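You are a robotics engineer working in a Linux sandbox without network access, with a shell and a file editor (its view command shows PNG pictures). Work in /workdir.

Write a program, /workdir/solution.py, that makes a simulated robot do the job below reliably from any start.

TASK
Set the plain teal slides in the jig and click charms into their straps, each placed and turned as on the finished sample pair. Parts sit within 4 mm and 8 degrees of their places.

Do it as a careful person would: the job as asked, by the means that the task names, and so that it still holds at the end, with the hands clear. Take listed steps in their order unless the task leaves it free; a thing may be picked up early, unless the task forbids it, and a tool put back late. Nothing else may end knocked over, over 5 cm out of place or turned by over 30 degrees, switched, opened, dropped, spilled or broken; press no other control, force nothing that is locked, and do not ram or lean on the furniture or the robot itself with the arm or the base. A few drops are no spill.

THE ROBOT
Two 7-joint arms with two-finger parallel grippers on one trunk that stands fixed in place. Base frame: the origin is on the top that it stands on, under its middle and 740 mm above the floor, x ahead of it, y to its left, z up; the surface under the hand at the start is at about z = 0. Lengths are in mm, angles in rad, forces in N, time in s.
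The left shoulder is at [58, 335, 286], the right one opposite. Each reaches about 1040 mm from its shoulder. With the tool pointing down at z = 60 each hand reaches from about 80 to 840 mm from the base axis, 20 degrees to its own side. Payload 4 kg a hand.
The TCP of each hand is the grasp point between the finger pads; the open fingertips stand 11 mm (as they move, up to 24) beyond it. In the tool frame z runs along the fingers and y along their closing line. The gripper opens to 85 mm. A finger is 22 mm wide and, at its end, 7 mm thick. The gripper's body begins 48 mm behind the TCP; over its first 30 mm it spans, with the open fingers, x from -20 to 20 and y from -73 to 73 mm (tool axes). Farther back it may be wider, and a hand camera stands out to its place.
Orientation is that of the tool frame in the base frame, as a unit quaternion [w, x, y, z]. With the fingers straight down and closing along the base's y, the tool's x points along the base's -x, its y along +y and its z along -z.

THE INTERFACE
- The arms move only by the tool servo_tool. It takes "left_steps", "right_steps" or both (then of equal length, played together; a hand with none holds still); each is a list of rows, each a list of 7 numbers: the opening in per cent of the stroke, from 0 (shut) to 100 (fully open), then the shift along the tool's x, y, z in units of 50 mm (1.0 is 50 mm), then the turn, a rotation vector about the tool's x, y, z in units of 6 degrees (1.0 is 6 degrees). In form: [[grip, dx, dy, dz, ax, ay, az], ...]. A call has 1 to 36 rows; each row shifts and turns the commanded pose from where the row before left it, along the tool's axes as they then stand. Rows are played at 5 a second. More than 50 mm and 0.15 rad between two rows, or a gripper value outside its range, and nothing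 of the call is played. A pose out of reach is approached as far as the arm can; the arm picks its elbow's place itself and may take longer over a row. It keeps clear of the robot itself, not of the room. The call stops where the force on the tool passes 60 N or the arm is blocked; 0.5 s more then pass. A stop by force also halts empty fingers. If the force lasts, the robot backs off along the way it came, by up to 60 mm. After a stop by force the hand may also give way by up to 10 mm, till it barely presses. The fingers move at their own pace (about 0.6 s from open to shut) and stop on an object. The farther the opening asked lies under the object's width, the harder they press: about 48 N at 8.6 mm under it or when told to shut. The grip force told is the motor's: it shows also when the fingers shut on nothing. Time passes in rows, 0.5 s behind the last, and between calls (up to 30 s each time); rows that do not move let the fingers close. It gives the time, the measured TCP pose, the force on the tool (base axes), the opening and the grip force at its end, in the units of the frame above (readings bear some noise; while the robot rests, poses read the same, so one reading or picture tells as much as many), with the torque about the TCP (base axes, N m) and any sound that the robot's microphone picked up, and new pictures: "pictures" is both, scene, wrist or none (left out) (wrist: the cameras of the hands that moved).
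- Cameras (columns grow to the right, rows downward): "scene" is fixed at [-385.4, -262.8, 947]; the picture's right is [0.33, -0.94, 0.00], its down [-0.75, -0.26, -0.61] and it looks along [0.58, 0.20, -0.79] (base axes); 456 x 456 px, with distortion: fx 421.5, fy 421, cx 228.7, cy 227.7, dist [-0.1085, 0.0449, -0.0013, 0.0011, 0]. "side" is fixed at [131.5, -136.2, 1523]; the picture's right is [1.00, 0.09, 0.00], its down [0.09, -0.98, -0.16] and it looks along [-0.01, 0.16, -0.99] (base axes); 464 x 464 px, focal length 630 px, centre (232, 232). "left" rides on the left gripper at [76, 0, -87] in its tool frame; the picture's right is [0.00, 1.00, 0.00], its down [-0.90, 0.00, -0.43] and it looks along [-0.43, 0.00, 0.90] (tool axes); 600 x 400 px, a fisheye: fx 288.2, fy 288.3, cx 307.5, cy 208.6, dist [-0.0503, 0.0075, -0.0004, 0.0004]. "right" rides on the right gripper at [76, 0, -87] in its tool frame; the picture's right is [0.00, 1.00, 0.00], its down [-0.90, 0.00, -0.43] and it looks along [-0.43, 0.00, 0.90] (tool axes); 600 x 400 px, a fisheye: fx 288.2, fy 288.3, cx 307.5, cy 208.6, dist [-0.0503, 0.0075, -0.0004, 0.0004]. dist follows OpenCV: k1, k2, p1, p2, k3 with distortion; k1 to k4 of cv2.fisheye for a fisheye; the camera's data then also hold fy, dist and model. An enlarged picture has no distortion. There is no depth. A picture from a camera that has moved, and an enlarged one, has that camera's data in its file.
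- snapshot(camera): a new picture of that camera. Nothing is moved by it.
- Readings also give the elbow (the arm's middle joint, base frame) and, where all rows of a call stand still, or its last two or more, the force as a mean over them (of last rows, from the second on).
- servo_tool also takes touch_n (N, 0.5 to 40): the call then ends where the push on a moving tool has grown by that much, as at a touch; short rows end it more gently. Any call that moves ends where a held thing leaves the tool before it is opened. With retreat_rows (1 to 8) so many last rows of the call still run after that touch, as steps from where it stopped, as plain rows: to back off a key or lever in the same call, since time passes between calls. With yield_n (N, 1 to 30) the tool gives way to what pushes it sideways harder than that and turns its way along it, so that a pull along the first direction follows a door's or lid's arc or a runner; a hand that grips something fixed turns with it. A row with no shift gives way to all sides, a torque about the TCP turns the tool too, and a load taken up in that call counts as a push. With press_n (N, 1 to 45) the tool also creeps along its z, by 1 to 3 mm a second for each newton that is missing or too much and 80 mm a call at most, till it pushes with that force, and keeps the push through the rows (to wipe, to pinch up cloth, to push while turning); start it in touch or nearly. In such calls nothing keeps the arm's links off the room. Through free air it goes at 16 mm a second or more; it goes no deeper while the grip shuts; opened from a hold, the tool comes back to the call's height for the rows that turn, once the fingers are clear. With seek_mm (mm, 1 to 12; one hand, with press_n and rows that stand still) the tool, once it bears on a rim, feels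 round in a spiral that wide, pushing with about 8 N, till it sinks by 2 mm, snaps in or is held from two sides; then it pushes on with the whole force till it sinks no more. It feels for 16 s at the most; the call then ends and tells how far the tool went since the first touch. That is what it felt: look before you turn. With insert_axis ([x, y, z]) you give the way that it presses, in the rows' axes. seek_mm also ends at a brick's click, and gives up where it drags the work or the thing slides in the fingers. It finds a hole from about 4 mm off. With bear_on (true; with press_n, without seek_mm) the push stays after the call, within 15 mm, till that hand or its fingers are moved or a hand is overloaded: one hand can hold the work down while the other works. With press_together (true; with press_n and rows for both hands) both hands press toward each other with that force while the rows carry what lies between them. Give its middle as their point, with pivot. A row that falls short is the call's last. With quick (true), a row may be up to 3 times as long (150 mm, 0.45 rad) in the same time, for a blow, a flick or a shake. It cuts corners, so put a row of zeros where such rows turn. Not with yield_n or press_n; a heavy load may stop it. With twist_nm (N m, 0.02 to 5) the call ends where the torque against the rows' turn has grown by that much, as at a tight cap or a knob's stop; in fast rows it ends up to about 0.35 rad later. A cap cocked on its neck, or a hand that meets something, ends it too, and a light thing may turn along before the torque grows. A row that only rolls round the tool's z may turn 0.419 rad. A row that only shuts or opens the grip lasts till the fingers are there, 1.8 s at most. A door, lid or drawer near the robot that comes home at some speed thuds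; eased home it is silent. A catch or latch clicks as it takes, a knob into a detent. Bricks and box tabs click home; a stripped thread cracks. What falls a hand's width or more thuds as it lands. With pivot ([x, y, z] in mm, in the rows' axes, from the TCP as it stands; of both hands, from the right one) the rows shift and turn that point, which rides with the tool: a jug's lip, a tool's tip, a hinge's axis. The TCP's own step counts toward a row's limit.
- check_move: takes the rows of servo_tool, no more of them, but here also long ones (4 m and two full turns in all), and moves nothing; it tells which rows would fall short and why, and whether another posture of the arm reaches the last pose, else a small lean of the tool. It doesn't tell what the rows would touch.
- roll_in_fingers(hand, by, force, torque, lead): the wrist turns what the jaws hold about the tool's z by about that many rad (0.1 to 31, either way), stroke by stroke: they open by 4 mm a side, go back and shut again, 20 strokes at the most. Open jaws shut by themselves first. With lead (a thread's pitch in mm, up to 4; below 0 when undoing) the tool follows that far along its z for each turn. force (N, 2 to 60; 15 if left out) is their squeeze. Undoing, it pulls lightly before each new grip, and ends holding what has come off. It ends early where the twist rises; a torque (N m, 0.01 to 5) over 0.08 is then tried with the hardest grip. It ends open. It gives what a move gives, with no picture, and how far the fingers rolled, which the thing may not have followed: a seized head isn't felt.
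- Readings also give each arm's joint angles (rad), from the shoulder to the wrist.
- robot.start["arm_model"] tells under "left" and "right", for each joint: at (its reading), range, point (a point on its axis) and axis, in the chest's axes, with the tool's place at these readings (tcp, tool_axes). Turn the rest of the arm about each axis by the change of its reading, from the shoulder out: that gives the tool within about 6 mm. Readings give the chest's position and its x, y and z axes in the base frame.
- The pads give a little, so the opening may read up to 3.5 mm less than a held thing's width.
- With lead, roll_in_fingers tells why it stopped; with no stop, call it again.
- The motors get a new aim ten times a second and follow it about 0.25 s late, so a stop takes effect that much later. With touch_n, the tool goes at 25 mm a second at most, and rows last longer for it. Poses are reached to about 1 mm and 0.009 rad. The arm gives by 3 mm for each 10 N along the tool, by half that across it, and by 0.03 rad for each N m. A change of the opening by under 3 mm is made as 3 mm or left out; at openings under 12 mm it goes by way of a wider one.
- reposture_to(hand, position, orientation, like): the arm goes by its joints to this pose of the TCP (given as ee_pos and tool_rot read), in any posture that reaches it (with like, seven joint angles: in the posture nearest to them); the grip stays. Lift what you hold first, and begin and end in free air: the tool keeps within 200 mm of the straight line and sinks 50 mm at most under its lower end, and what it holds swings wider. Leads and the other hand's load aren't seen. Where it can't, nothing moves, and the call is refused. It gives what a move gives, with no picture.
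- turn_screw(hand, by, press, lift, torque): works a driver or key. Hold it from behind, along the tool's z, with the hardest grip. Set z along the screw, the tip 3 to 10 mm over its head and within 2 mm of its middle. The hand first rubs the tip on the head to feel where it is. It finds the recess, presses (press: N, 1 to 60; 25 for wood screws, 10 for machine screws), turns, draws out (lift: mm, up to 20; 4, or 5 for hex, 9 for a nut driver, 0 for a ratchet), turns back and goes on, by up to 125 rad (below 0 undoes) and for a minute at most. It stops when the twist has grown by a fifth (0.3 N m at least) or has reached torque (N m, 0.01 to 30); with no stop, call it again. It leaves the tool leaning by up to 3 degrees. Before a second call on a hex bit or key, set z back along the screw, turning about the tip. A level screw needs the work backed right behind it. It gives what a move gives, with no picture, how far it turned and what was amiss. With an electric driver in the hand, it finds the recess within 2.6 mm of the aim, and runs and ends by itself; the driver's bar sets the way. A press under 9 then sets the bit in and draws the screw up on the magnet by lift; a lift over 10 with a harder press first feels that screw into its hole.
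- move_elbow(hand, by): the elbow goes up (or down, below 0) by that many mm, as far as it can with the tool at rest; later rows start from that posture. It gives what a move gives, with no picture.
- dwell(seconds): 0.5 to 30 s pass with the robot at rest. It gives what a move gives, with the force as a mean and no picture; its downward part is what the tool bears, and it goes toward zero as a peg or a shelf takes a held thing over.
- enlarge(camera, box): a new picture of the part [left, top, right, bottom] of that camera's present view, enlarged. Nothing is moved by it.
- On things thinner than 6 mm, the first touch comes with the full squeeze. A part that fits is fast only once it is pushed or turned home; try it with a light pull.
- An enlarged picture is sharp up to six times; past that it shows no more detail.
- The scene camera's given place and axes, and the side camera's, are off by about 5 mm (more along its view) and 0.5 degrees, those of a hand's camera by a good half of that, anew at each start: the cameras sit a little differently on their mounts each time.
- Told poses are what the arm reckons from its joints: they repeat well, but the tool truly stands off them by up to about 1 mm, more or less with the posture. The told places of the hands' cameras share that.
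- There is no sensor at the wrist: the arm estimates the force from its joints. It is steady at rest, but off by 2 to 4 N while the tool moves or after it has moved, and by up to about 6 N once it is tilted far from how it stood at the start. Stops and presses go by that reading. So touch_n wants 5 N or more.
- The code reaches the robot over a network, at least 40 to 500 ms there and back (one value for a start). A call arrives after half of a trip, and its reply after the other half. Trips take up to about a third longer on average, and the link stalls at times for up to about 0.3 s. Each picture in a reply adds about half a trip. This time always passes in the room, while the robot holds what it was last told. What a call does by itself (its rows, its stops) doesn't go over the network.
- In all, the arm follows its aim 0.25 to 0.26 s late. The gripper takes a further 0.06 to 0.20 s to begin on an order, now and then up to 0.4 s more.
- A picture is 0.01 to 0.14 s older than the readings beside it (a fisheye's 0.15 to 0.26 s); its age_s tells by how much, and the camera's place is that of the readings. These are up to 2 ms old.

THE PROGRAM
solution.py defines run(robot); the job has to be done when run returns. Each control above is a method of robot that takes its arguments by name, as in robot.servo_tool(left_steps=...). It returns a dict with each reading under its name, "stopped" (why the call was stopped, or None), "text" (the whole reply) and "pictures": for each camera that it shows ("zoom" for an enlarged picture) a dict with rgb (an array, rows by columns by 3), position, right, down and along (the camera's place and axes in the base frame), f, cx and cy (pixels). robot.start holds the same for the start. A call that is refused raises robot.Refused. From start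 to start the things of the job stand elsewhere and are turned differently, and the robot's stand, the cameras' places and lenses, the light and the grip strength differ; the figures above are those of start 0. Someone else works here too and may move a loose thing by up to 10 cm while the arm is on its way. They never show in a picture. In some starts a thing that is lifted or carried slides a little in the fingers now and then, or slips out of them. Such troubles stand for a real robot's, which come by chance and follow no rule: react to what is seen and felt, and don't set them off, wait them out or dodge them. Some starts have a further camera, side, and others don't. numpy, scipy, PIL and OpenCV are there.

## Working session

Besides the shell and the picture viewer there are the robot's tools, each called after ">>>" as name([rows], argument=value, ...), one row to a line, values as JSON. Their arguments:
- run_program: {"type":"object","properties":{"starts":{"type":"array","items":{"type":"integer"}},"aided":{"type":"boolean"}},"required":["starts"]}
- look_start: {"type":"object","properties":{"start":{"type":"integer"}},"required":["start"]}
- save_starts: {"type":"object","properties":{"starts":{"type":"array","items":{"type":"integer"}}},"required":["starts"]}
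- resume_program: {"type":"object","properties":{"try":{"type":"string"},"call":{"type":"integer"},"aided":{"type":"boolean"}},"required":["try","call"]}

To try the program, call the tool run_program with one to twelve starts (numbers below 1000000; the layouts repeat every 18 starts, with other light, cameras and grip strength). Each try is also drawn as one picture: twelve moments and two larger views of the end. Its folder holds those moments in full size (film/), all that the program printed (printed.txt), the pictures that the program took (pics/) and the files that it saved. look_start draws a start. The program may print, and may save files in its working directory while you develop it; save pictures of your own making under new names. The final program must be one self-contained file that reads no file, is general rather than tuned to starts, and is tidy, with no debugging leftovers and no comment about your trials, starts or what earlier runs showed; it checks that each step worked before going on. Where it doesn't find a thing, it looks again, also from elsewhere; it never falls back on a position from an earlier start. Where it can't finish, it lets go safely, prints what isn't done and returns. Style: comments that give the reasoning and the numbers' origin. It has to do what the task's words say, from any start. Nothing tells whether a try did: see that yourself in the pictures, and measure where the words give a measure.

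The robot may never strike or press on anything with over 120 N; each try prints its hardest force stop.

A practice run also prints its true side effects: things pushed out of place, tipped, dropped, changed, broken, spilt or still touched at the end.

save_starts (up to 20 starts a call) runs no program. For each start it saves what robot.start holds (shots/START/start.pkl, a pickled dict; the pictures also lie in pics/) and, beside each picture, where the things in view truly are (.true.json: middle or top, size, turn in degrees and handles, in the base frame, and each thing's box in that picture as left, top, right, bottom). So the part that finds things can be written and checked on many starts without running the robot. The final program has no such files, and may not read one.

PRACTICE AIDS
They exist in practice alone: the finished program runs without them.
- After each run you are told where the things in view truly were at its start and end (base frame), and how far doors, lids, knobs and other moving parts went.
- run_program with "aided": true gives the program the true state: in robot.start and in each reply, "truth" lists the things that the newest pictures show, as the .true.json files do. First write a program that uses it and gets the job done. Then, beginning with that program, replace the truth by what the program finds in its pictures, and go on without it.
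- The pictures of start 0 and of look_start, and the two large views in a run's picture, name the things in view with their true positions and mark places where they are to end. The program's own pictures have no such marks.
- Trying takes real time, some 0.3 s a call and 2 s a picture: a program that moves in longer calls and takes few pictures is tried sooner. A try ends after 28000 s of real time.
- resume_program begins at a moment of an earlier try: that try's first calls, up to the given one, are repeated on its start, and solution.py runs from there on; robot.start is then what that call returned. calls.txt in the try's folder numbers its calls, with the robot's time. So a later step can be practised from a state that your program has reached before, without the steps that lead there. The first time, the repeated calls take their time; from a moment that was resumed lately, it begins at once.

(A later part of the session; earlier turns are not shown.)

```bash
cd /workdir && cat dev/sim.py dev/sims.sh dev/full.sh dev/mk.sh; cat dev/p6_survey.py
```

```text
"""python dev/sim.py layout [seed] [slip]: the job's planning against a kinematic stand-in, with the truth for vision."""
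import sys,pickle,time,os,traceback
os.environ['OMP_NUM_THREADS']=os.environ['OPENBLAS_NUM_THREADS']='1'
for p in 'p1_geom p2_parts p3_vision p4_motion p5_things p6_survey p7_plan p8_job'.split():
    exec(compile(open(f'/workdir/dev/{p}.py').read(),f'/workdir/dev/{p}.py','exec'))
from scipy.spatial import ConvexHull
np.set_printoptions(precision=2,suppress=True,linewidth=200)
TRUTH=pickle.load(open('/workdir/data/truth.pkl','rb'))
QUIET=False
def note(*a):
    if not QUIET: print('%4d %5.0f'%(SIM.calls,SIM.clock),*[getattr(x,'name',type(x).__name__) if isinstance(x,Solid) else x for x in [round(float(y),2) if isinstance(y,float) else y for y in a]],flush=True)
def keep(*a): pass
@lru_cache(None)
def rests(name):
    sh=SHAPES[name]; P=np.vstack([sh.skin]+[at_height(sh.rim,z) for z in(0,HEAD)]); h=ConvexHull(P); com=np.r_[sh.rim.mean(0),3.9]; out=[]
    for eq,tri in zip(h.equations,h.simplices):
        n=eq[:3]; foot=com-n*(n@com+eq[3]); A=np.vstack([P[tri].T,np.ones(3)]); w=np.linalg.lstsq(A,np.r_[foot,1],rcond=None)[0]
        if w.min()>-0.02 and not any(n@m>0.995 for m,_ in out): out.append((n,-eq[3]))
    return out
def rest_pose(name,xy,rng,tilt=None,yaw=None,mid=None):
    R_=rests(name); sh=SHAPES[name]; opts=[]
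    for n,d in R_:
        R=turn(np.cross(n,-EZ)+1e-9*EX,np.arccos(np.clip(-n[2],-1,1)))
        c=rng.random()*(60 if tilt is None else 1)+(d*4 if tilt is None else abs(deg(np.arccos(np.clip(R[2,2],-1,1)))-tilt)+3*abs(d+R[2,2]*0.85-mid))
        opts.append((c,R,d))
    _,R,d=min(opts,key=lambda o:o[0])
    a=rng.uniform(0,6.28) if yaw is None or np.hypot(R[0,0],R[1,0])<0.3 else rad(yaw)-np.arctan2(R[1,0],R[0,0])
    return pose_of(turn(EZ,a)@R,(*xy,d))
class Sim:
    class Refused(Exception): pass
    def __init__(s,k,seed=0,slip=0):
        s.start=pickle.load(open(f'/workdir/shots/{k}/start.pkl','rb')); s.rng=np.random.default_rng(seed); s.slip=slip; st=s.start
        chest=pose_of(Rotation.from_matrix(np.transpose(st["chest axes"])).as_matrix(),st["chest position"])
        s.arm={h:Arm(st['arm_model'][h],chest) for h in('left','right')}
        for h in s.arm: s.arm[h].low,s.arm[h].high=np.transpose(st['arm_model'][h]['range'])
        pass; s.q={h:np.array(st[f'{h}_joint angles']) for h in s.arm}
        s.aim={h:s.tool(h) for h in s.arm}; s.gap={h:85. for h in s.arm}; s.width={h:0 for h in s.arm}; s.clock=0; s.calls=0; s.t={}
        T=TRUTH[k]; by=lambda w:[t for t in T if w in t['name']]
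        J=(np.array(by('charm rack')[0]['centre'])-(5,-205,7)) if by('charm rack') else np.array(by('finished left')[0]['centre'])-(265,53,38) if by('finished left') else np.array(by('sample sign')[0]['centre'])-(274,-220,46)
        s.J=J; P=pose_of(p=J); s.things={'jig':[Jig(P)],'rack':[Rack(P@shift(5,-205,0))],'sign':[Sign(P@flat_pose(270,-220,0,0))],'slide':[]}
        s.things['rack'][0].taken=norm(Rack.HOLES[:,None,:2]-[(50,25),(100,-25)]).min(1)<1
        for side,w in((1,'left'),(-1,'right')):
            t=by(f'plain teal {w}')[0]; a=Slide(flat_pose(*t['centre'][:2],0,rad(t['yaw']+90)),side); pass
            b=Slide(P@shift(265,53*side,0),side); b.finished=True; s.things['slide']+=[a,b]
        for n in SHAPES:
            s.things[n]=[]
            for t in by(n):
                for i in range(200):
                    p=rest_pose(n,t['centre'][:2],s.rng,t['tilt'] if i<100 else None,t['yaw'] if seed==0 and i==0 else None,t['centre'][2])
                    if t['tilt']<8 and t['centre'][2]>12: p=moved(p,EZ*(14-p[2,3]))
                    if t['tilt']<8 or min(b.distance_to(carry(p,SHAPES[n].skin)).min() for b in(s.things['jig'][0],s.things['rack'][0]))>-1.5: break
                s.things[n].append(Charm(SHAPES[n],p))
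        s.start.update(s.reply())
    def tool(s,h): return s.arm[h].forward(s.q[h][None])[0][0]
    def reply(s,text='',stopped=None):
        s.calls+=1; r=dict(text=text,stopped=stopped,clock=s.clock)
        if s.clock>4000: raise RuntimeError('time')
        for h in s.arm:
            T=s.tool(h); r.update({f'{h}_ee_pos':pos(T),f'{h}_tool_rot':np.roll(Rotation.from_matrix(rot(T)).as_quat(),1),f'{h}_joint angles':s.q[h].copy(),f'{h}_finger_gap':s.gap[h],f'{h}_force':np.zeros(3),f'{h}_gripper_force':48*(s.width[h]>0)})
        return r
    def spend(s,what,t): s.clock+=t; s.t[what]=s.t.get(what,0)+t
    def snapshot(s,camera): return dict(pictures=pickle.load(open('/workdir/shots/%d/start.pkl'%K,'rb'))['pictures'],text='')
    def check_move(s,**k): s.spend('check',.3); return s.reply()
    def servo_tool(s,touch_n=None,press_n=None,**k):
        (h,rows),=[(n[:-6],np.array(v)) for n,v in k.items() if n.endswith('_steps')]; a=s.arm[h]; s.spend('servo',.8)
        assert len(rows)<=36 and norm(rows[:,1:4]).max()<=1.0001 and rad(6)*norm(rows[:,4:]).max()<=0.1501,rows
        hand=next(x for x in JOB.hands if x.name==h)
        for r in rows:
            s.aim[h]=s.aim[h]@pose_of(from_rotvec(rad(6)*r[4:]),50*r[1:4]); q=s.q[h]
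            for _ in range(3): q=np.clip(a.settle(q[None],s.aim[h][None],2)[0][0],a.low,a.high)
            s.spend('servo',max(.2,np.abs(q-s.q[h]).max()/1.0)); s.q[h]=q
            if r[0]*.85>s.width[h]+1: s.width[h]=0
            s.gap[h]=max(r[0]*.85,s.width[h])
            if hand.load and s.width[h] and norm(r[1:4])>.3 and s.rng.random()<s.slip:
                hand.load.drop=pos(s.aim[h]).copy(); s.width[h]=0; s.gap[h]=r[0]*.85; s.aim[h]=s.tool(h); note('SLIP')
                return s.reply(stopped=f'stopped in row 3 ({h} hand): the held thing left the tool')
        if norm(pos(s.tool(h))-pos(s.aim[h]))>3: s.aim[h]=s.tool(h); note('SIM: fell short',h,s.q[h])
        return s.reply('heard: snap' if press_n and press_n>25 else '')
    def move_elbow(s,hand,by):
        a,q,T=s.arm[hand],s.q[hand],s.tool(hand)[None]; z=lambda q:a.joints(q[None])[0,1,2]; z0=z(q)
        for _ in range(300):
            _,ax,pt=a.forward(q[None]); Jm=np.concatenate([np.cross(ax,pos(T)[:,None]-pt)/300,ax],2)[0]; n=np.linalg.svd(Jm.T)[2][-1]*.03
            c=[a.settle((q+sg*n)[None],T,2)[0][0] for sg in(1,-1)]; c=max(c,key=lambda c:z(c)*np.sign(by))
            if (z(c)-z(q))*np.sign(by)<0.01 or abs(z(c)-z0)>abs(by) or np.minimum(c-a.low,a.high-c).min()<0.02: break
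            q=c
        s.spend('elbow',1+np.abs(q-s.q[hand]).max()/.4); s.q[hand]=q; return s.reply()
    def reposture_to(s,hand,position,orientation,like):
        T=pose_of(Rotation.from_quat(np.roll(orientation,-1)).as_matrix(),position); q=s.arm[hand].settle(np.array([like]),T[None],8)[0][0]
        s.spend('reposture',1+np.abs(q-s.q[hand]).max()/.33); s.q[hand]=q; s.aim[hand]=T; return s.reply()
# ---- truth for vision
class Blind:
    def __init__(s,eye,point,radius): s.eye,s.point,s.radius=eye,point,radius
    def hsv(s,P):
        ok=(norm(P-s.point)<s.radius)&~((P[...,1]<SIM.J[1]-440)&(P[...,0]>SIM.J[0]-130)); return 0*ok,0*ok,1.*ok
Hand.look=lambda self,point,radius:(SIM.spend('look',.4),Blind(pos(self.pose@self.mount),point,radius))[1]
Hand.calibrate=lambda self:True
def _find(self,name,confirm,near):
    c=[t for t in SIM.things[name] if t not in self.room.solids]
    if not c: raise Missing(name)
    t=min(c,key=lambda t:norm(pos(t.pose)-near))
    if name in SHAPES: self.look(pos(t.pose),32,225,2)
    else:
        r=max(140,norm(np.array(CUES[name].size))/2+25); self.look(pos(t.pose),r,2.2*r)
    if name in('jig','rack'): self.bases.append(t)
    return self.room.add(t)
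Survey.find=_find
def _read(self,sample):
    self.look(carry(sample.pose,HOLES).mean(0),46,200,2); names={1:'flower fish heart star',-1:'fish heart star flower'}[sample.side].split()
    for n,h in zip(names,HOLES): self.room.add(Charm(SHAPES[n],sample.pose@flat_pose(*(h+MAT*EZ),-np.pi/2)))
    return [(SHAPES[n],flat_pose(*h,-np.pi/2)) for n,h in zip(names,HOLES)]
Survey.read_sample=_read
Job.refit=lambda self,*a,**k:True
Job.find_tilt=lambda *a:None
Job.check=lambda self,side:(self.survey.look(carry(self.slides[side].pose,HOLES).mean(0),46,200,2),[])[1]
def fit_pose(edges,views,pose,*a,**k): return pose,1.0
_take=Job.take
def take(self,hold,thing,*a,**k):
    so=hold.hand.set_opening
    def set_opening(o):
        if o<hold.width-1: SIM.width[hold.hand.name]=hold.width if thing in self.charms else 48
        so(o)
    hold.hand.set_opening=set_opening
    try: return _take(self,hold,thing,*a,**k)
    finally: del hold.hand.set_opening
Job.take=take
_forget=Job.forget
def forget(self,thing):
    held=thing in self.charms; _forget(self,thing); T=thing.pose
    if held and (hasattr(thing,'drop') or T[2,3]<40):
        for i in range(100):
            p=rest_pose(thing.shape.name,T[:2,3]+SIM.rng.normal(size=2)*(3+i/2+10*hasattr(thing,'drop')),SIM.rng); sk=carry(p,thing.skin)
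            if self.room.distance(sk,self.hands).min()>0: break
            if hasattr(thing,'drop') and self.room.distance(sk,(*self.hands,self.rack)).min()>0 and self.rack.distance_to(sk).max()<0.1: p=moved(p,14*EZ); break
        thing.pose=p
    elif not held and T[2,3]>12: thing.pose=flat_pose(*T[:2,3],0,yaw_of(T))
    thing.__dict__.pop('drop',0)
Job.forget=forget
_init=Job.__init__
def init(self,robot):
    global JOB; JOB=self; _init(self,robot)
Job.__init__=init
_leg=Hand.leg
def leg(self,goal):
    r=_leg(self,goal)
    if r is None:
        posture=self.arm.posture(goal[None],self.q[4]/2)[0][0]
        SIM.fails=getattr(SIM,'fails',0)+1
        print('NOWAY',self.name,'q',self.q,'to',posture,pos(self.aim).round(),pos(goal).round(),'clear',self.clearance(np.array([self.aim,goal])),self.arm_clearance(np.array([self.q,posture])))
        for path in islice(self.routes(goal,posture),8):
            qs=self.arm.follow(self.q,path); n=len(self.foresee(path)); why='limit'
            if n<len(qs)-1:
                b=self.arm.links(qs[n+1][None])[0]; d=[((s.distance_to(b[:,:3],200.)-b[:,3]).min().round(),type(s).__name__,pos(getattr(s,'pose',np.eye(4))).round()) for s in self.room.solids if s not in(self,*self.stand,self.load)]
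                why=min(d,key=lambda x:x[0]),self.arm_clearance(qs[n+1][None])
            print('    ',n,len(path),round(pos(path)[:,2].max()),qs[n],why)
        if SIM.fails>int(os.environ.get('MAXFAIL',12)): raise RuntimeError('too many')
    return r
Hand.leg=leg
_travel=Hand.travel
def travel(self,goal):
    try: return _travel(self,goal)
    except Trouble as t:
        if "can't reach" in str(t): q,sl=self.arm.posture(goal[None]); print('SIM unreachable',self.name,pos(goal),goal[:3,2],q[0],sl,self.arm_clearance(q),[h.parked for h in JOB.hands])
        raise
Hand.travel=travel
def play(k,seed=0,slip=0):
    global SIM,K; K=k; SIM=Sim(k,seed,slip); t=time.process_time()
    try: run(SIM)
    except Exception: traceback.print_exc(file=sys.stdout)
    print(f'#### layout {k} seed {seed}: clock {SIM.clock:.0f} calls {SIM.calls} cpu {time.process_time()-t:.0f}',{a:round(b) for a,b in SIM.t.items()},flush=True)
if __name__=='__main__':
    play(int(sys.argv[1]),int(sys.argv[2]) if len(sys.argv)>2 else 0,float(sys.argv[3]) if len(sys.argv)>3 else 0)
#!/bin/bash
# dev/sims.sh tag seed slip layouts...
t=$1; s=$2; p=$3; shift 3; mkdir -p /tmp/sim
echo "$@" | tr ' ' '\n' | xargs -P 2 -I{} sh -c "python /workdir/dev/sim.py {} $s $p > /tmp/sim/${t}_{}.txt 2>&1"
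for k in "$@"; do grep -h "NOWAY\|Setback\|SIM\|Not done\|Error\|####\|relocate" /tmp/sim/${t}_$k.txt | cut -c1-220 | uniq -c | sed 's/^ *1 //'; done
#!/bin/bash
/workdir/dev/mk.sh p1_geom.py p2_parts.py p3_vision.py p4_motion.py p5_things.py p6_survey.py p7_plan.py p8_job.py d_dev.py
#!/bin/bash
cd /workdir/dev; cat "$@" > ../solution.py


# ---------------------------------------------------------------------------------------------
# Finding things.  Colour and size suggest a place; a close look then has to confirm it.
# ---------------------------------------------------------------------------------------------

FINE, COARSE = 2, 4     # mm a cell, on the maps for charms and for larger things


def colour(hue=(-60, 300), saturation=(0, 1), brightness=(0.3, 9)):
    """A test for a range of colours, as View.hsv gives them."""
    return lambda *hsv: np.all([(low <= c) & (c <= high) for c, (low, high)
                                in zip(hsv, (hue, saturation, brightness))], 0)


TABLE = colour(saturation=(0, 0.25), brightness=(0.55, 9))


def flower_like(hue, saturation, brightness):
    """A flower has just the table's colour.  Its yellow eye tells it best; else the shadow round it."""
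    def around(image, radius):
        return np.array([np.roll(image, by, (0, 1)) for by in np.round(circle(radius / FINE, n=12)).astype(int)])

    white = TABLE(hue, saturation, brightness)
    eye = colour((20, 55), (0.5, 1), (0.45, 9))(hue, saturation, brightness) & (around(white, 7.5).mean(0) > 0.9)
    shadow = around(cv2.erode(brightness, np.ones((3, 3))), 12)
    depth = np.minimum(np.median(around(brightness, 6), 0) - np.sort(shadow, 0)[-3],
                       np.median(around(brightness, 20) - shadow, 0))
    shaded = np.clip(depth / 0.15, 0, 0.85) * (cv2.blur(np.float32(saturation < 0.25), (7, 7)) > 0.9)
    return cv2.dilate(np.maximum(eye, shaded * (around(white, 6).mean(0) > 0.9)), np.ones((5, 5)))


# How a thing looks from above: the colour, size and height of what stands out, the score that
# it usually gets, and how far that part is at least from any other thing.
Cue = namedtuple("Cue", "name test size z usual room")
CUES = {cue.name: cue for cue in (
    Cue("jig", colour((25, 46), (0.22, 0.56)), (244, 240), Jig.TOP, 0.75, 40),
    Cue("rack", colour(saturation=(0, 0.3), brightness=(0.22, 0.6)), (256, 110), Rack.TOP, 0.9, 40),
    Cue("slide", colour((150, 200), (0.28, 1)), (216, 84), 30, 0.65, 25),
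    Cue("sign", colour((-25, 15), (0.15, 1), (0.4, 9)), (124, 24), 68, 0.58, 40),
    Cue("heart", colour((-12, 9), (0.58, 1), (0.42, 9)), (16, 16), 10, 0.55, 3),
    Cue("flower", flower_like, (10, 10), 12, 1.0, 3),
    Cue("star", colour((36, 60), (0.56, 1)), (16, 16), 10, 0.4, 3),
    Cue("fish", colour((10, 29), (0.58, 1)), (14, 14), 10, 0.7, 3))}


@lru_cache(maxsize=None)
def matches(view, cue):
    """Rows [x, y, z, yaw, score], the best first.

    The score is the share of the cue's colour inside its size, less the share round it.
    """
    cell = FINE if cue.name in SHAPES else COARSE
    xs, ys = np.arange(-100, 900, cell), np.arange(-900, 900, cell)
    places = at_height(grid(xs, ys), cue.z)
    mask = cue.test(*view.hsv(places.reshape(len(xs), -1, 3))).astype(np.float32)
    half = np.array(cue.size) / 2
    n = int((norm(half) + 12) / cell)
    offsets = grid(*[np.arange(-n, n + 1) * cell] * 2)
    yaws, scores = rad(np.arange(0, 180, 6) if cell == COARSE else [0]), []
    for yaw in yaws:
        d = box_distance(offsets @ turn(EZ, yaw)[:2, :2], -half, half).reshape(2 * n + 1, -1)
        inside, around = d <= 0, (d > 3) & (d < 12)
        scores.append(cv2.filter2D(mask, -1, inside / inside.sum() - around / around.sum()).ravel())
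    rows = np.column_stack([places, yaws[np.argmax(scores, 0)], np.max(scores, 0) / cue.usual])
    rows = rows[rows[:, 4] > 0.25]
    return rows[np.argsort(-rows[:, 4])[:3000]]


# A close view may show no table to measure colours against, so these ranges allow for a cast.
BODIES = {"heart": colour((-18, 10), (0.45, 1), (0, 1)), "flower": colour(saturation=(0, 0.4), brightness=(0, 1)),
          "star": colour((33, 64), (0.45, 1), (0, 1)), "fish": colour((10, 33), (0.45, 1), (0, 1))}
EYE = colour((20, 62), (0.4, 1), (0, 1))


def coloured(shape, pose, view):
    """Whether a view shows a charm's colour inside its outline, and a flower's eye on its face."""
    def share(test, points):
        return test(*view.hsv(carry(pose, points)[None], white=255)).mean()

    facing = unit(view.eye - pos(pose)) @ pose[:3, 2] > 0.3
    if shape.name == "flower" and facing and share(EYE, shape.face(0.2)) < 0.5:
        return False
    return share(BODIES[shape.name], shape.face(0.75) - MIDDLE) > 0.5


class Missing(Trouble):
    """A thing was looked for everywhere in vain."""


class Survey:
    """Looks for things with the hand cameras, and enters them in the room."""

    # Looks that together cover what the hands can reach; each shows 400 mm of the table.
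    TILES = at_height(grid((110, 400, 690), np.arange(-600, 601, 300)), 0)

    def __init__(self, room, hands):
        self.room, self.hands = room, hands
        self.bases = []     # things that a charm may lie on; the jig comes first
        self.start_afresh()

    def start_afresh(self):
        """Once a thing has moved, the old pictures mislead."""
        self.views, self.refuted, self.tiles = [], {}, {}
        matches.cache_clear()

    def make_way(self, hand):
        for other in self.hands:
            if other is not hand and not other.load:
                other.park()

    def look(self, point, radius, distance, count=1, others=()):
        """Pictures of a ball from as many directions, by the hand that has it easier."""
        def effort(hand):
            return abs(norm((point - hand.arm.shoulder)[:2]) - 400) + 120 * hand.parked

        for hand in sorted(self.hands, key=effort):
            with suppress(Trouble):
                self.make_way(hand)
                views = []
                for _ in range(count):
                    views.append(hand.inspect(point, radius, distance, [*others, *views]))
                return views
        raise Trouble("neither hand can look at a place")

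    def scan(self, point, radius, distance, others=()):
        """A wide look that is kept for the search.  It also shows where the table is bare."""
        view, = self.look(point, radius, distance, others=others)
        self.views.append(view)
        self.room.set_free(TABLE(*view.hsv(Room.CELLS)))
        return view

    def unexplained(self, view, cue, rows):
        """The matches that no known thing accounts for, and their lines of sight from the top down."""
        sight = (view.eye - rows[:, :3]) / (view.eye[2] - cue.z)
        rays = rows[:, None, :3] + sight[:, None] * (np.arange(100, 9, -5) - cue.z)[:, None]
        bases = self.bases if cue.name in SHAPES else self.bases[:1] if cue.name == "slide" else ()
        free = self.room.distance(rays, (*self.hands, *bases)).min(1) > cue.room if len(rows) else []
        return rows[free], rays[free]

    def suggest(self, cue, least, near, reach):
        """The best match in any view that is still open, as a point and a yaw; or None."""
        best, score = None, least
        for view in self.views:
            rows = matches(view, cue)
            rows = rows[(rows[:, 4] > score) & (norm(rows[:, :2] - near[:2]) < reach)]
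            for point in self.refuted.setdefault(cue, []):
                rows = rows[norm(rows[:, :2] - point[:2]) > max(14, cue.size[0] / 2)]
            rows, rays = self.unexplained(view, cue, rows)
            if len(rows):
                point, (yaw, score) = rows[0, :3], rows[0, 3:]
                for base in self.bases if cue.name in SHAPES else ():   # it may lie on one of these
                    if (d := base.distance_to(rays[0])).min() < 1:
                        point = max(point, rays[0, np.argmax(d < 7)], key=lambda p: p[2])
                best = point, yaw
        return best

    def find(self, name, confirm, near):
        """Looks about until confirm(point, yaw) accepts a suggestion, and returns what that gives.

        It takes the nearest tiles one by one, less choosy with each, and then the first of them
        again from other directions.
        """
        cue, order = CUES[name], np.argsort(norm(self.TILES - near))
        for step, tile in enumerate([*order[:9], *order[:4], None]):
            for _ in range(2 if step < 3 else 1):
                if spot := self.suggest(cue, max(0.35, 0.75 - 0.08 * step), near, 470 + 20 * step):
                    with suppress(Trouble):
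                        return confirm(*spot)
                    self.refuted[cue].append(spot[0])
            if step == 8:
                self.refuted[cue] = []
            taken = self.tiles.setdefault(tile, [])
            if tile is not None and len(taken) <= step // 9:
                with suppress(Trouble):
                    taken.append(self.scan(self.TILES[tile], 200, 450, taken))
        raise Missing(f"no {name} is to be seen")

    def closer(self, name, point, others=()):
        """A close look at a large thing, and the best match in it."""
        cue = CUES[name]
        radius = max(140, norm(np.array(cue.size)) / 2 + 25)
        view = self.scan(point, radius, 2.2 * radius, others)
        rows = matches(view, cue)
        rows, _ = self.unexplained(view, cue, rows[norm(rows[:, :2] - point[:2]) < cue.size[0] / 2])
        if not len(rows):
            raise Trouble(f"no {name} there")
        return view, rows[0]

    def fit_flat(self, name, edges, point, others=()):
        """The poses in which a large thing may stand there, on the table or on the jig."""
        view, match = self.closer(name, point, others)
        on_jig = name == "slide" and self.bases[0].distance_to(match[None, :3] * (1, 1, 0)) < 1
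        return view, search_flat(edges, view, match[:3], Jig.TOP if on_jig else 0)

    def jig_at(self, point, _):
        """Other work has a jig too, but this one's rims are white."""
        jig = Jig(np.eye(4))
        view, ((jig.pose, share), *_) = self.fit_flat("jig", jig.edges, point)
        _, saturation, brightness = view.hsv(carry(jig.pose, np.array(jig.rims(-jig.RIM_WIDTH / 2))))
        if share < 0.6 or np.median(saturation) > 0.25 or np.median(brightness) < 0.55:
            raise Trouble("not the jig")
        self.bases.append(jig)
        self.room.middle = pos(jig.pose)[:2]
        return self.room.add(jig)

    def rack_at(self, point, _):
        rack = Rack(np.eye(4))
        view, ((rack.pose, share), *_) = self.fit_flat("rack", rack.edges, point)
        if share < 0.5 or not view.shows(carry(rack.pose, rack.edges()[:, :3])).all():
            raise Trouble("not the rack")
        heads = carry(rack.pose, rack.HOLES + HEAD * EZ)[:, None] + at_height(circle(6), 0)
        _, saturation, brightness = view.hsv(heads)
        rack.taken = np.mean((saturation > 0.35) | (brightness > 0.75), 1) > 0.4
        self.bases.append(rack)
        return self.room.add(rack)

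    def slide_at(self, point, _):
        """A slide is known by the word on its heel; a finished one has charms over its holes."""
        views = []
        for _ in range(2):      # a steep look may hide the word behind the strap or the lip
            view, fits = self.fit_flat("slide", Slide(np.eye(4)).edges, point, views)
            views.append(view)
            for pose, _ in fits:
                if side := Slide(pose).read_foot(view):
                    heads = carry(pose, HOLES + HEAD * EZ)[:, None] + at_height(circle(6), 0)
                    return self.room.add(Slide(pose, side, CUES["slide"].test(*view.hsv(heads)).mean() < 0.4))
        raise Trouble("not a slide")

    def sign_at(self, point, _):
        """Colour gives the red word's place, and its direction to about 10 degrees."""
        views = []
        for _ in range(2):      # one look may only graze the card
            view, match = self.closer("sign", point, views)
            views.append(view)
            yaws = match[3] + rad(grid((-90, 90), np.arange(-12, 13, 2)).sum(1))
            sign = max(map(Sign, flat_pose(*match[:2], 0, yaws)), key=lambda sign: sign.read(view))
            note("sign", pos(sign.pose), deg(yaw_of(sign.pose)), sign.read(view))
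            if sign.read(view) > 0.55:
                return self.room.add(sign)
        raise Trouble("not the sign")

    def settle(self, shape, pose, views):
        """Moves a charm along the views until it rests on something; also gives how unlikely that is.

        Two views tell its distance to about 2.5 mm.  The table's height is known to 0.5 mm, and
        the other things to 1.5 mm; a peg may be in one of their holes.
        """
        steps = np.arange(-5, 5.1, 0.5)
        poses = moved(pose, np.outer(steps, unit(sum(view.eye - pos(pose) for view in views))))
        skin = carry(poses, shape.skin)
        table, things = skin[..., 2].min(1) / 0.5, self.room.distance(skin, self.hands) / 1.5
        sunk = np.minimum(table, things[:, shape.skin[:, 2] >= 0].min(1)).clip(max=0)
        afloat = np.minimum(table, things.min(1)).clip(min=0)
        cost = sunk ** 2 + afloat ** 2 + (steps / 2.5) ** 2
        cost[self.room.distance(carry(poses, MIDDLE[None]), self.hands)[:, 0] < 2] = np.inf     # known already
        return poses[np.argmin(cost)], cost.min()

    def charm_at(self, shape, point, _):
        """Two close views give a charm's pose.

        Colour puts its middle up to 12 mm off.  By chance, up to half of the edges find a match.
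        """
        views, best, score = self.look(point, 32, 225, 2), None, 0.0
        for centre in point + at_height([(0, 0), *circle(9, n=5)], 0):
            for pose, share in search_charm(shape, views, centre):
                if share > max(0.55, score) and all(coloured(shape, pose, view) for view in views):
                    pose, cost = self.settle(shape, pose, views)
                    if cost < 6 and share - 0.03 * cost > score:
                        best, score = pose, share - 0.03 * cost
            if score > 0.9:     # seen edge-on, even a wrong turn may fit nearly this well
                break
        note("charm", shape.name, point, round(score, 2), *(() if best is None else (pos(best), best[:3, 2])))
        if best is None:
            raise Trouble(f"no {shape.name} there")
        return self.room.add(Charm(shape, best))

    def read_strap(self, pose):
        """The charms in the holes of a slide with that pose; if one is unclear, from elsewhere."""
        def likeliest(hole, pair):
            return max(((share * all(coloured(shape, fit, view) for view in pair), Charm(shape, fit))
                        for shape in SHAPES.values()
                        for fit, share in search_charm(shape, pair, hole, upright=True)),
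                       key=lambda option: option[0])

        holes, views, best, most = carry(pose, HOLES + MIDDLE), [], None, 0.55
        for _ in range(3):
            with suppress(Trouble):
                views += self.look(holes.mean(0), 46, 200, 2, views)
                shares, charms = zip(*(likeliest(hole, views[-2:]) for hole in holes))
                note("strap", np.array(shares) * 100, *charms)
                if min(shares) > most:
                    best, most = charms, min(shares)
            if most > 0.7:      # a fish that faces the wrong way can match 0.6 of its edges
                break
        if best is None:
            raise Trouble("the charms on a strap can't be made out")
        return best

    def read_sample(self, sample):
        """For each hole: the charm's shape, and its pose on the slide."""
        charms = self.read_strap(moved(sample.pose, MAT * EZ))
        # The row of its charms tells the slide's turn better than its outline does.
        places = np.array([pos(self.room.add(charm).pose) for charm in charms])
        (xx, xy), (yx, yy) = (HOLES - HOLES.mean(0)).T[:2] @ places[:, :2]
        yaw = np.arctan2(xy - yx, xx + yy)
        note("sample", [(c.shape.name, round(float(deg(yaw_of(c.pose) - yaw)), 1)) for c in charms], deg(yaw))
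        return [(charm.shape, flat_pose(*hole, yaw_of(charm.pose) - yaw))
                for charm, hole in zip(charms, HOLES)]
```

```bash
cd /workdir && grep -v -E "refit|flat |offset|shut " runs/031_start48/printed.txt | cut -c1-170 | grep -n -A14 -E "star charm on|charm star" | head -120; ls runs/037_start102/pics | wc -l; ls runs/037_start102/film
```

```text
26:  82   145 charm star [  78. -192.   10.] 0.82 [  77.4 -191.1    8.3] [-0. -0.  1.]
27: 104   191 charm star [  56. -442.   10.] 0.66 [  53.4 -437.4    8.1] [-0. -0.  1.]
28- 112   206 charm fish [ 128. -126.   10.] 0.97 [ 120.4 -122.4    7.2] [ 0. -1. -0.]
29- 120   220 charm fish [ 456. -478.   10.] 0.9 [ 453.2 -477.8    7.5] [ 1.  -0.2 -0. ]
30- 120   220 take right slide left -0.36 lean 0.0 width 78.0
31- 137   262 seat short 4.76
32- 142   267 inspect left [ 258.9 -209.2   37. ] 135
33- 142   267 misfit right slide [ 1.3 -1.9  0. ] 0.27 abs [ 259.5 -209.7    9. ] [ 260.4 -154.8   -0. ]
34- 142   267     truth plain teal right-foot slide [260.0, -209.0, 39.0] -90.0 0
35- 142   267 take left slide right -0.38 lean 8.0 width 78.0
36- 158   299 seat short 3.56
37- 163   305 inspect right [ 258.6 -101.8   37. ] 135
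38- 163   305 misfit left slide [0.9 2.4 0. ] -0.1 abs [ 259.1 -100.4    9. ] [ 260.3 -155.8   -0. ]
39- 163   305     truth plain teal left-foot slide [259.0, -100.0, 39.0] -90.0 0
40- 163   305 take left slide left -0.1 lean 0.0 width 78.0
41- 179   333 inspect left [ 258.2 -102.8   37. ] 135
--
74: 332   628 ===== the star charm on the left slide
75- 332   628 plan: direct to left slide
76- 332   628 take star charm left 1.82 lean 2.0 width 23.0
77- 355   687 insert short 1.18 [1.3 1.4 2.1] [0. 0. 0.]
78- 363   698 press 20 [ 0.4  0.1 -0.8] [-3.4  7.5 20.4] 0
79- 364   700   > servo_tool None ['heard: snap']
80- 364   700 press 28 [ 0.1  0.1 -1.5] [-4.   8.7 27.2] 1
81: 365   702 ===== the star charm on the right slide
82- 365   702 plan: relocate
83- 365   702 take star charm right 0.6 lean 40.0 width 23.9
84- 390   784 inspect right [289.3  60.4   0. ] 170
85: 396   789 charm star [290.  60.  10.] 0.99 [289.3  60.8   7.9] [-0.  0.  1.]
86- 396   789 plan: direct to right slide
87- 396   789 take star charm left 1.72 lean 0.0 width 22.9
88- 412   826 insert short 1.6 [0.4 1.2 0.1] [0. 0. 0.]
89- 420   837   > servo_tool None ['heard: snap']
90- 420   837 press 20 [ 0.2 -0.7 -1.6] [-2.6  8.2 20.2] 1
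91- 421   839 ===== the fish charm on the left slide
92- 421   839 plan: handover to left slide
93- 421   839 take fish charm left 0.93 lean 1.0 width 6.0
94- 429   852   > servo_tool stopped in row 4 (left hand): the held thing left the tool; the commanded pose is now the measured one []
95-Setback: something slipped out of the left hand.
96- 435   859 inspect left [ 122.3 -121.5    0. ] 170
97- 441   865 charm fish [ 114. -144.   10.] 0.84 [ 115.8 -145.8    6.8] [-0.6  0.8  0. ]
98- 441   865 plan: handover to left slide
99- 441   865 take fish charm right 0.67 lean 1.0 width 6.0
550
00_0s.png
01_49s.png
02_124s.png
03_209s.png
04_327s.png
05_508s.png
06_781s.png
07_1041s.png
08_1279s.png
09_1583s.png
10_2052s.png
11_2471s.png
```

```bash
cd /workdir && time dev/sims.sh a 0 0 12 && grep -n -A8 "star charm on the right" /tmp/sim/a_12.txt
```

```text
 119   254 plan: relocate
NOWAY right q [ 0.93  0.29  0.31  2.3   0.71 -0.33 -0.34] to [ 0.    0.25  0.    0.6  -0.    1.8  -0.5 ] [431.  17. 208.] [ 546. -329.  628.] clear [16. 16.] [16. 16.]
 178   368 plan: relocate
NOWAY left q [ 0.38  0.16  0.47  0.82 -0.14  1.71  0.61] to [ 1.53  0.76 -0.    1.55  0.    0.82  1.  ] [526. 306. 604.] [  79. -192.   67.] clear [16.    9.39] [16. 16.]
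NOWAY left q [ 1.42  0.78 -0.2   1.55  0.19  0.83  0.85] to [ 1.03  0.61 -0.    1.64 -0.    0.9   0.54] [  79. -192.   65.] [310. -87. 126.] clear [ 9.39 16.  ] [16. 16.]
Setback: the fingers find no room round the star charm.
#### layout 12 seed 0: clock 796 calls 406 cpu 151 {'check': 33, 'servo': 690, 'look': 34, 'elbow': 39}
73: 294   583 ===== the star charm on the right slide
74-Setback: the fingers find no room round the star charm.
75- 298   590 plan: direct to right slide
76- 298   590 take star charm right -0.2 lean 45.0 width 24.0
77- 309   614 shut 0.0 24.0 48.0
78- 315   624 insert short 0.0 [0. 0. 0.] [0. 0. 0.]
79- 317   628 offset 1.2 0.0
80- 322   637 press 20 [ 0. -0. -3.] [0. 0. 0.] 0
81- 323   639 press 28 [ 0. -0. -3.] [0. 0. 0.] 1
real	2m32.832s
user	2m24.714s
sys	0m7.765s
```

>>> save_starts(starts=[102])

```text
shots/102: start.pkl, pics/000_scene.true.json, pics/000_right.true.json, pics/000_left.true.json, pics/000_side.true.json
```

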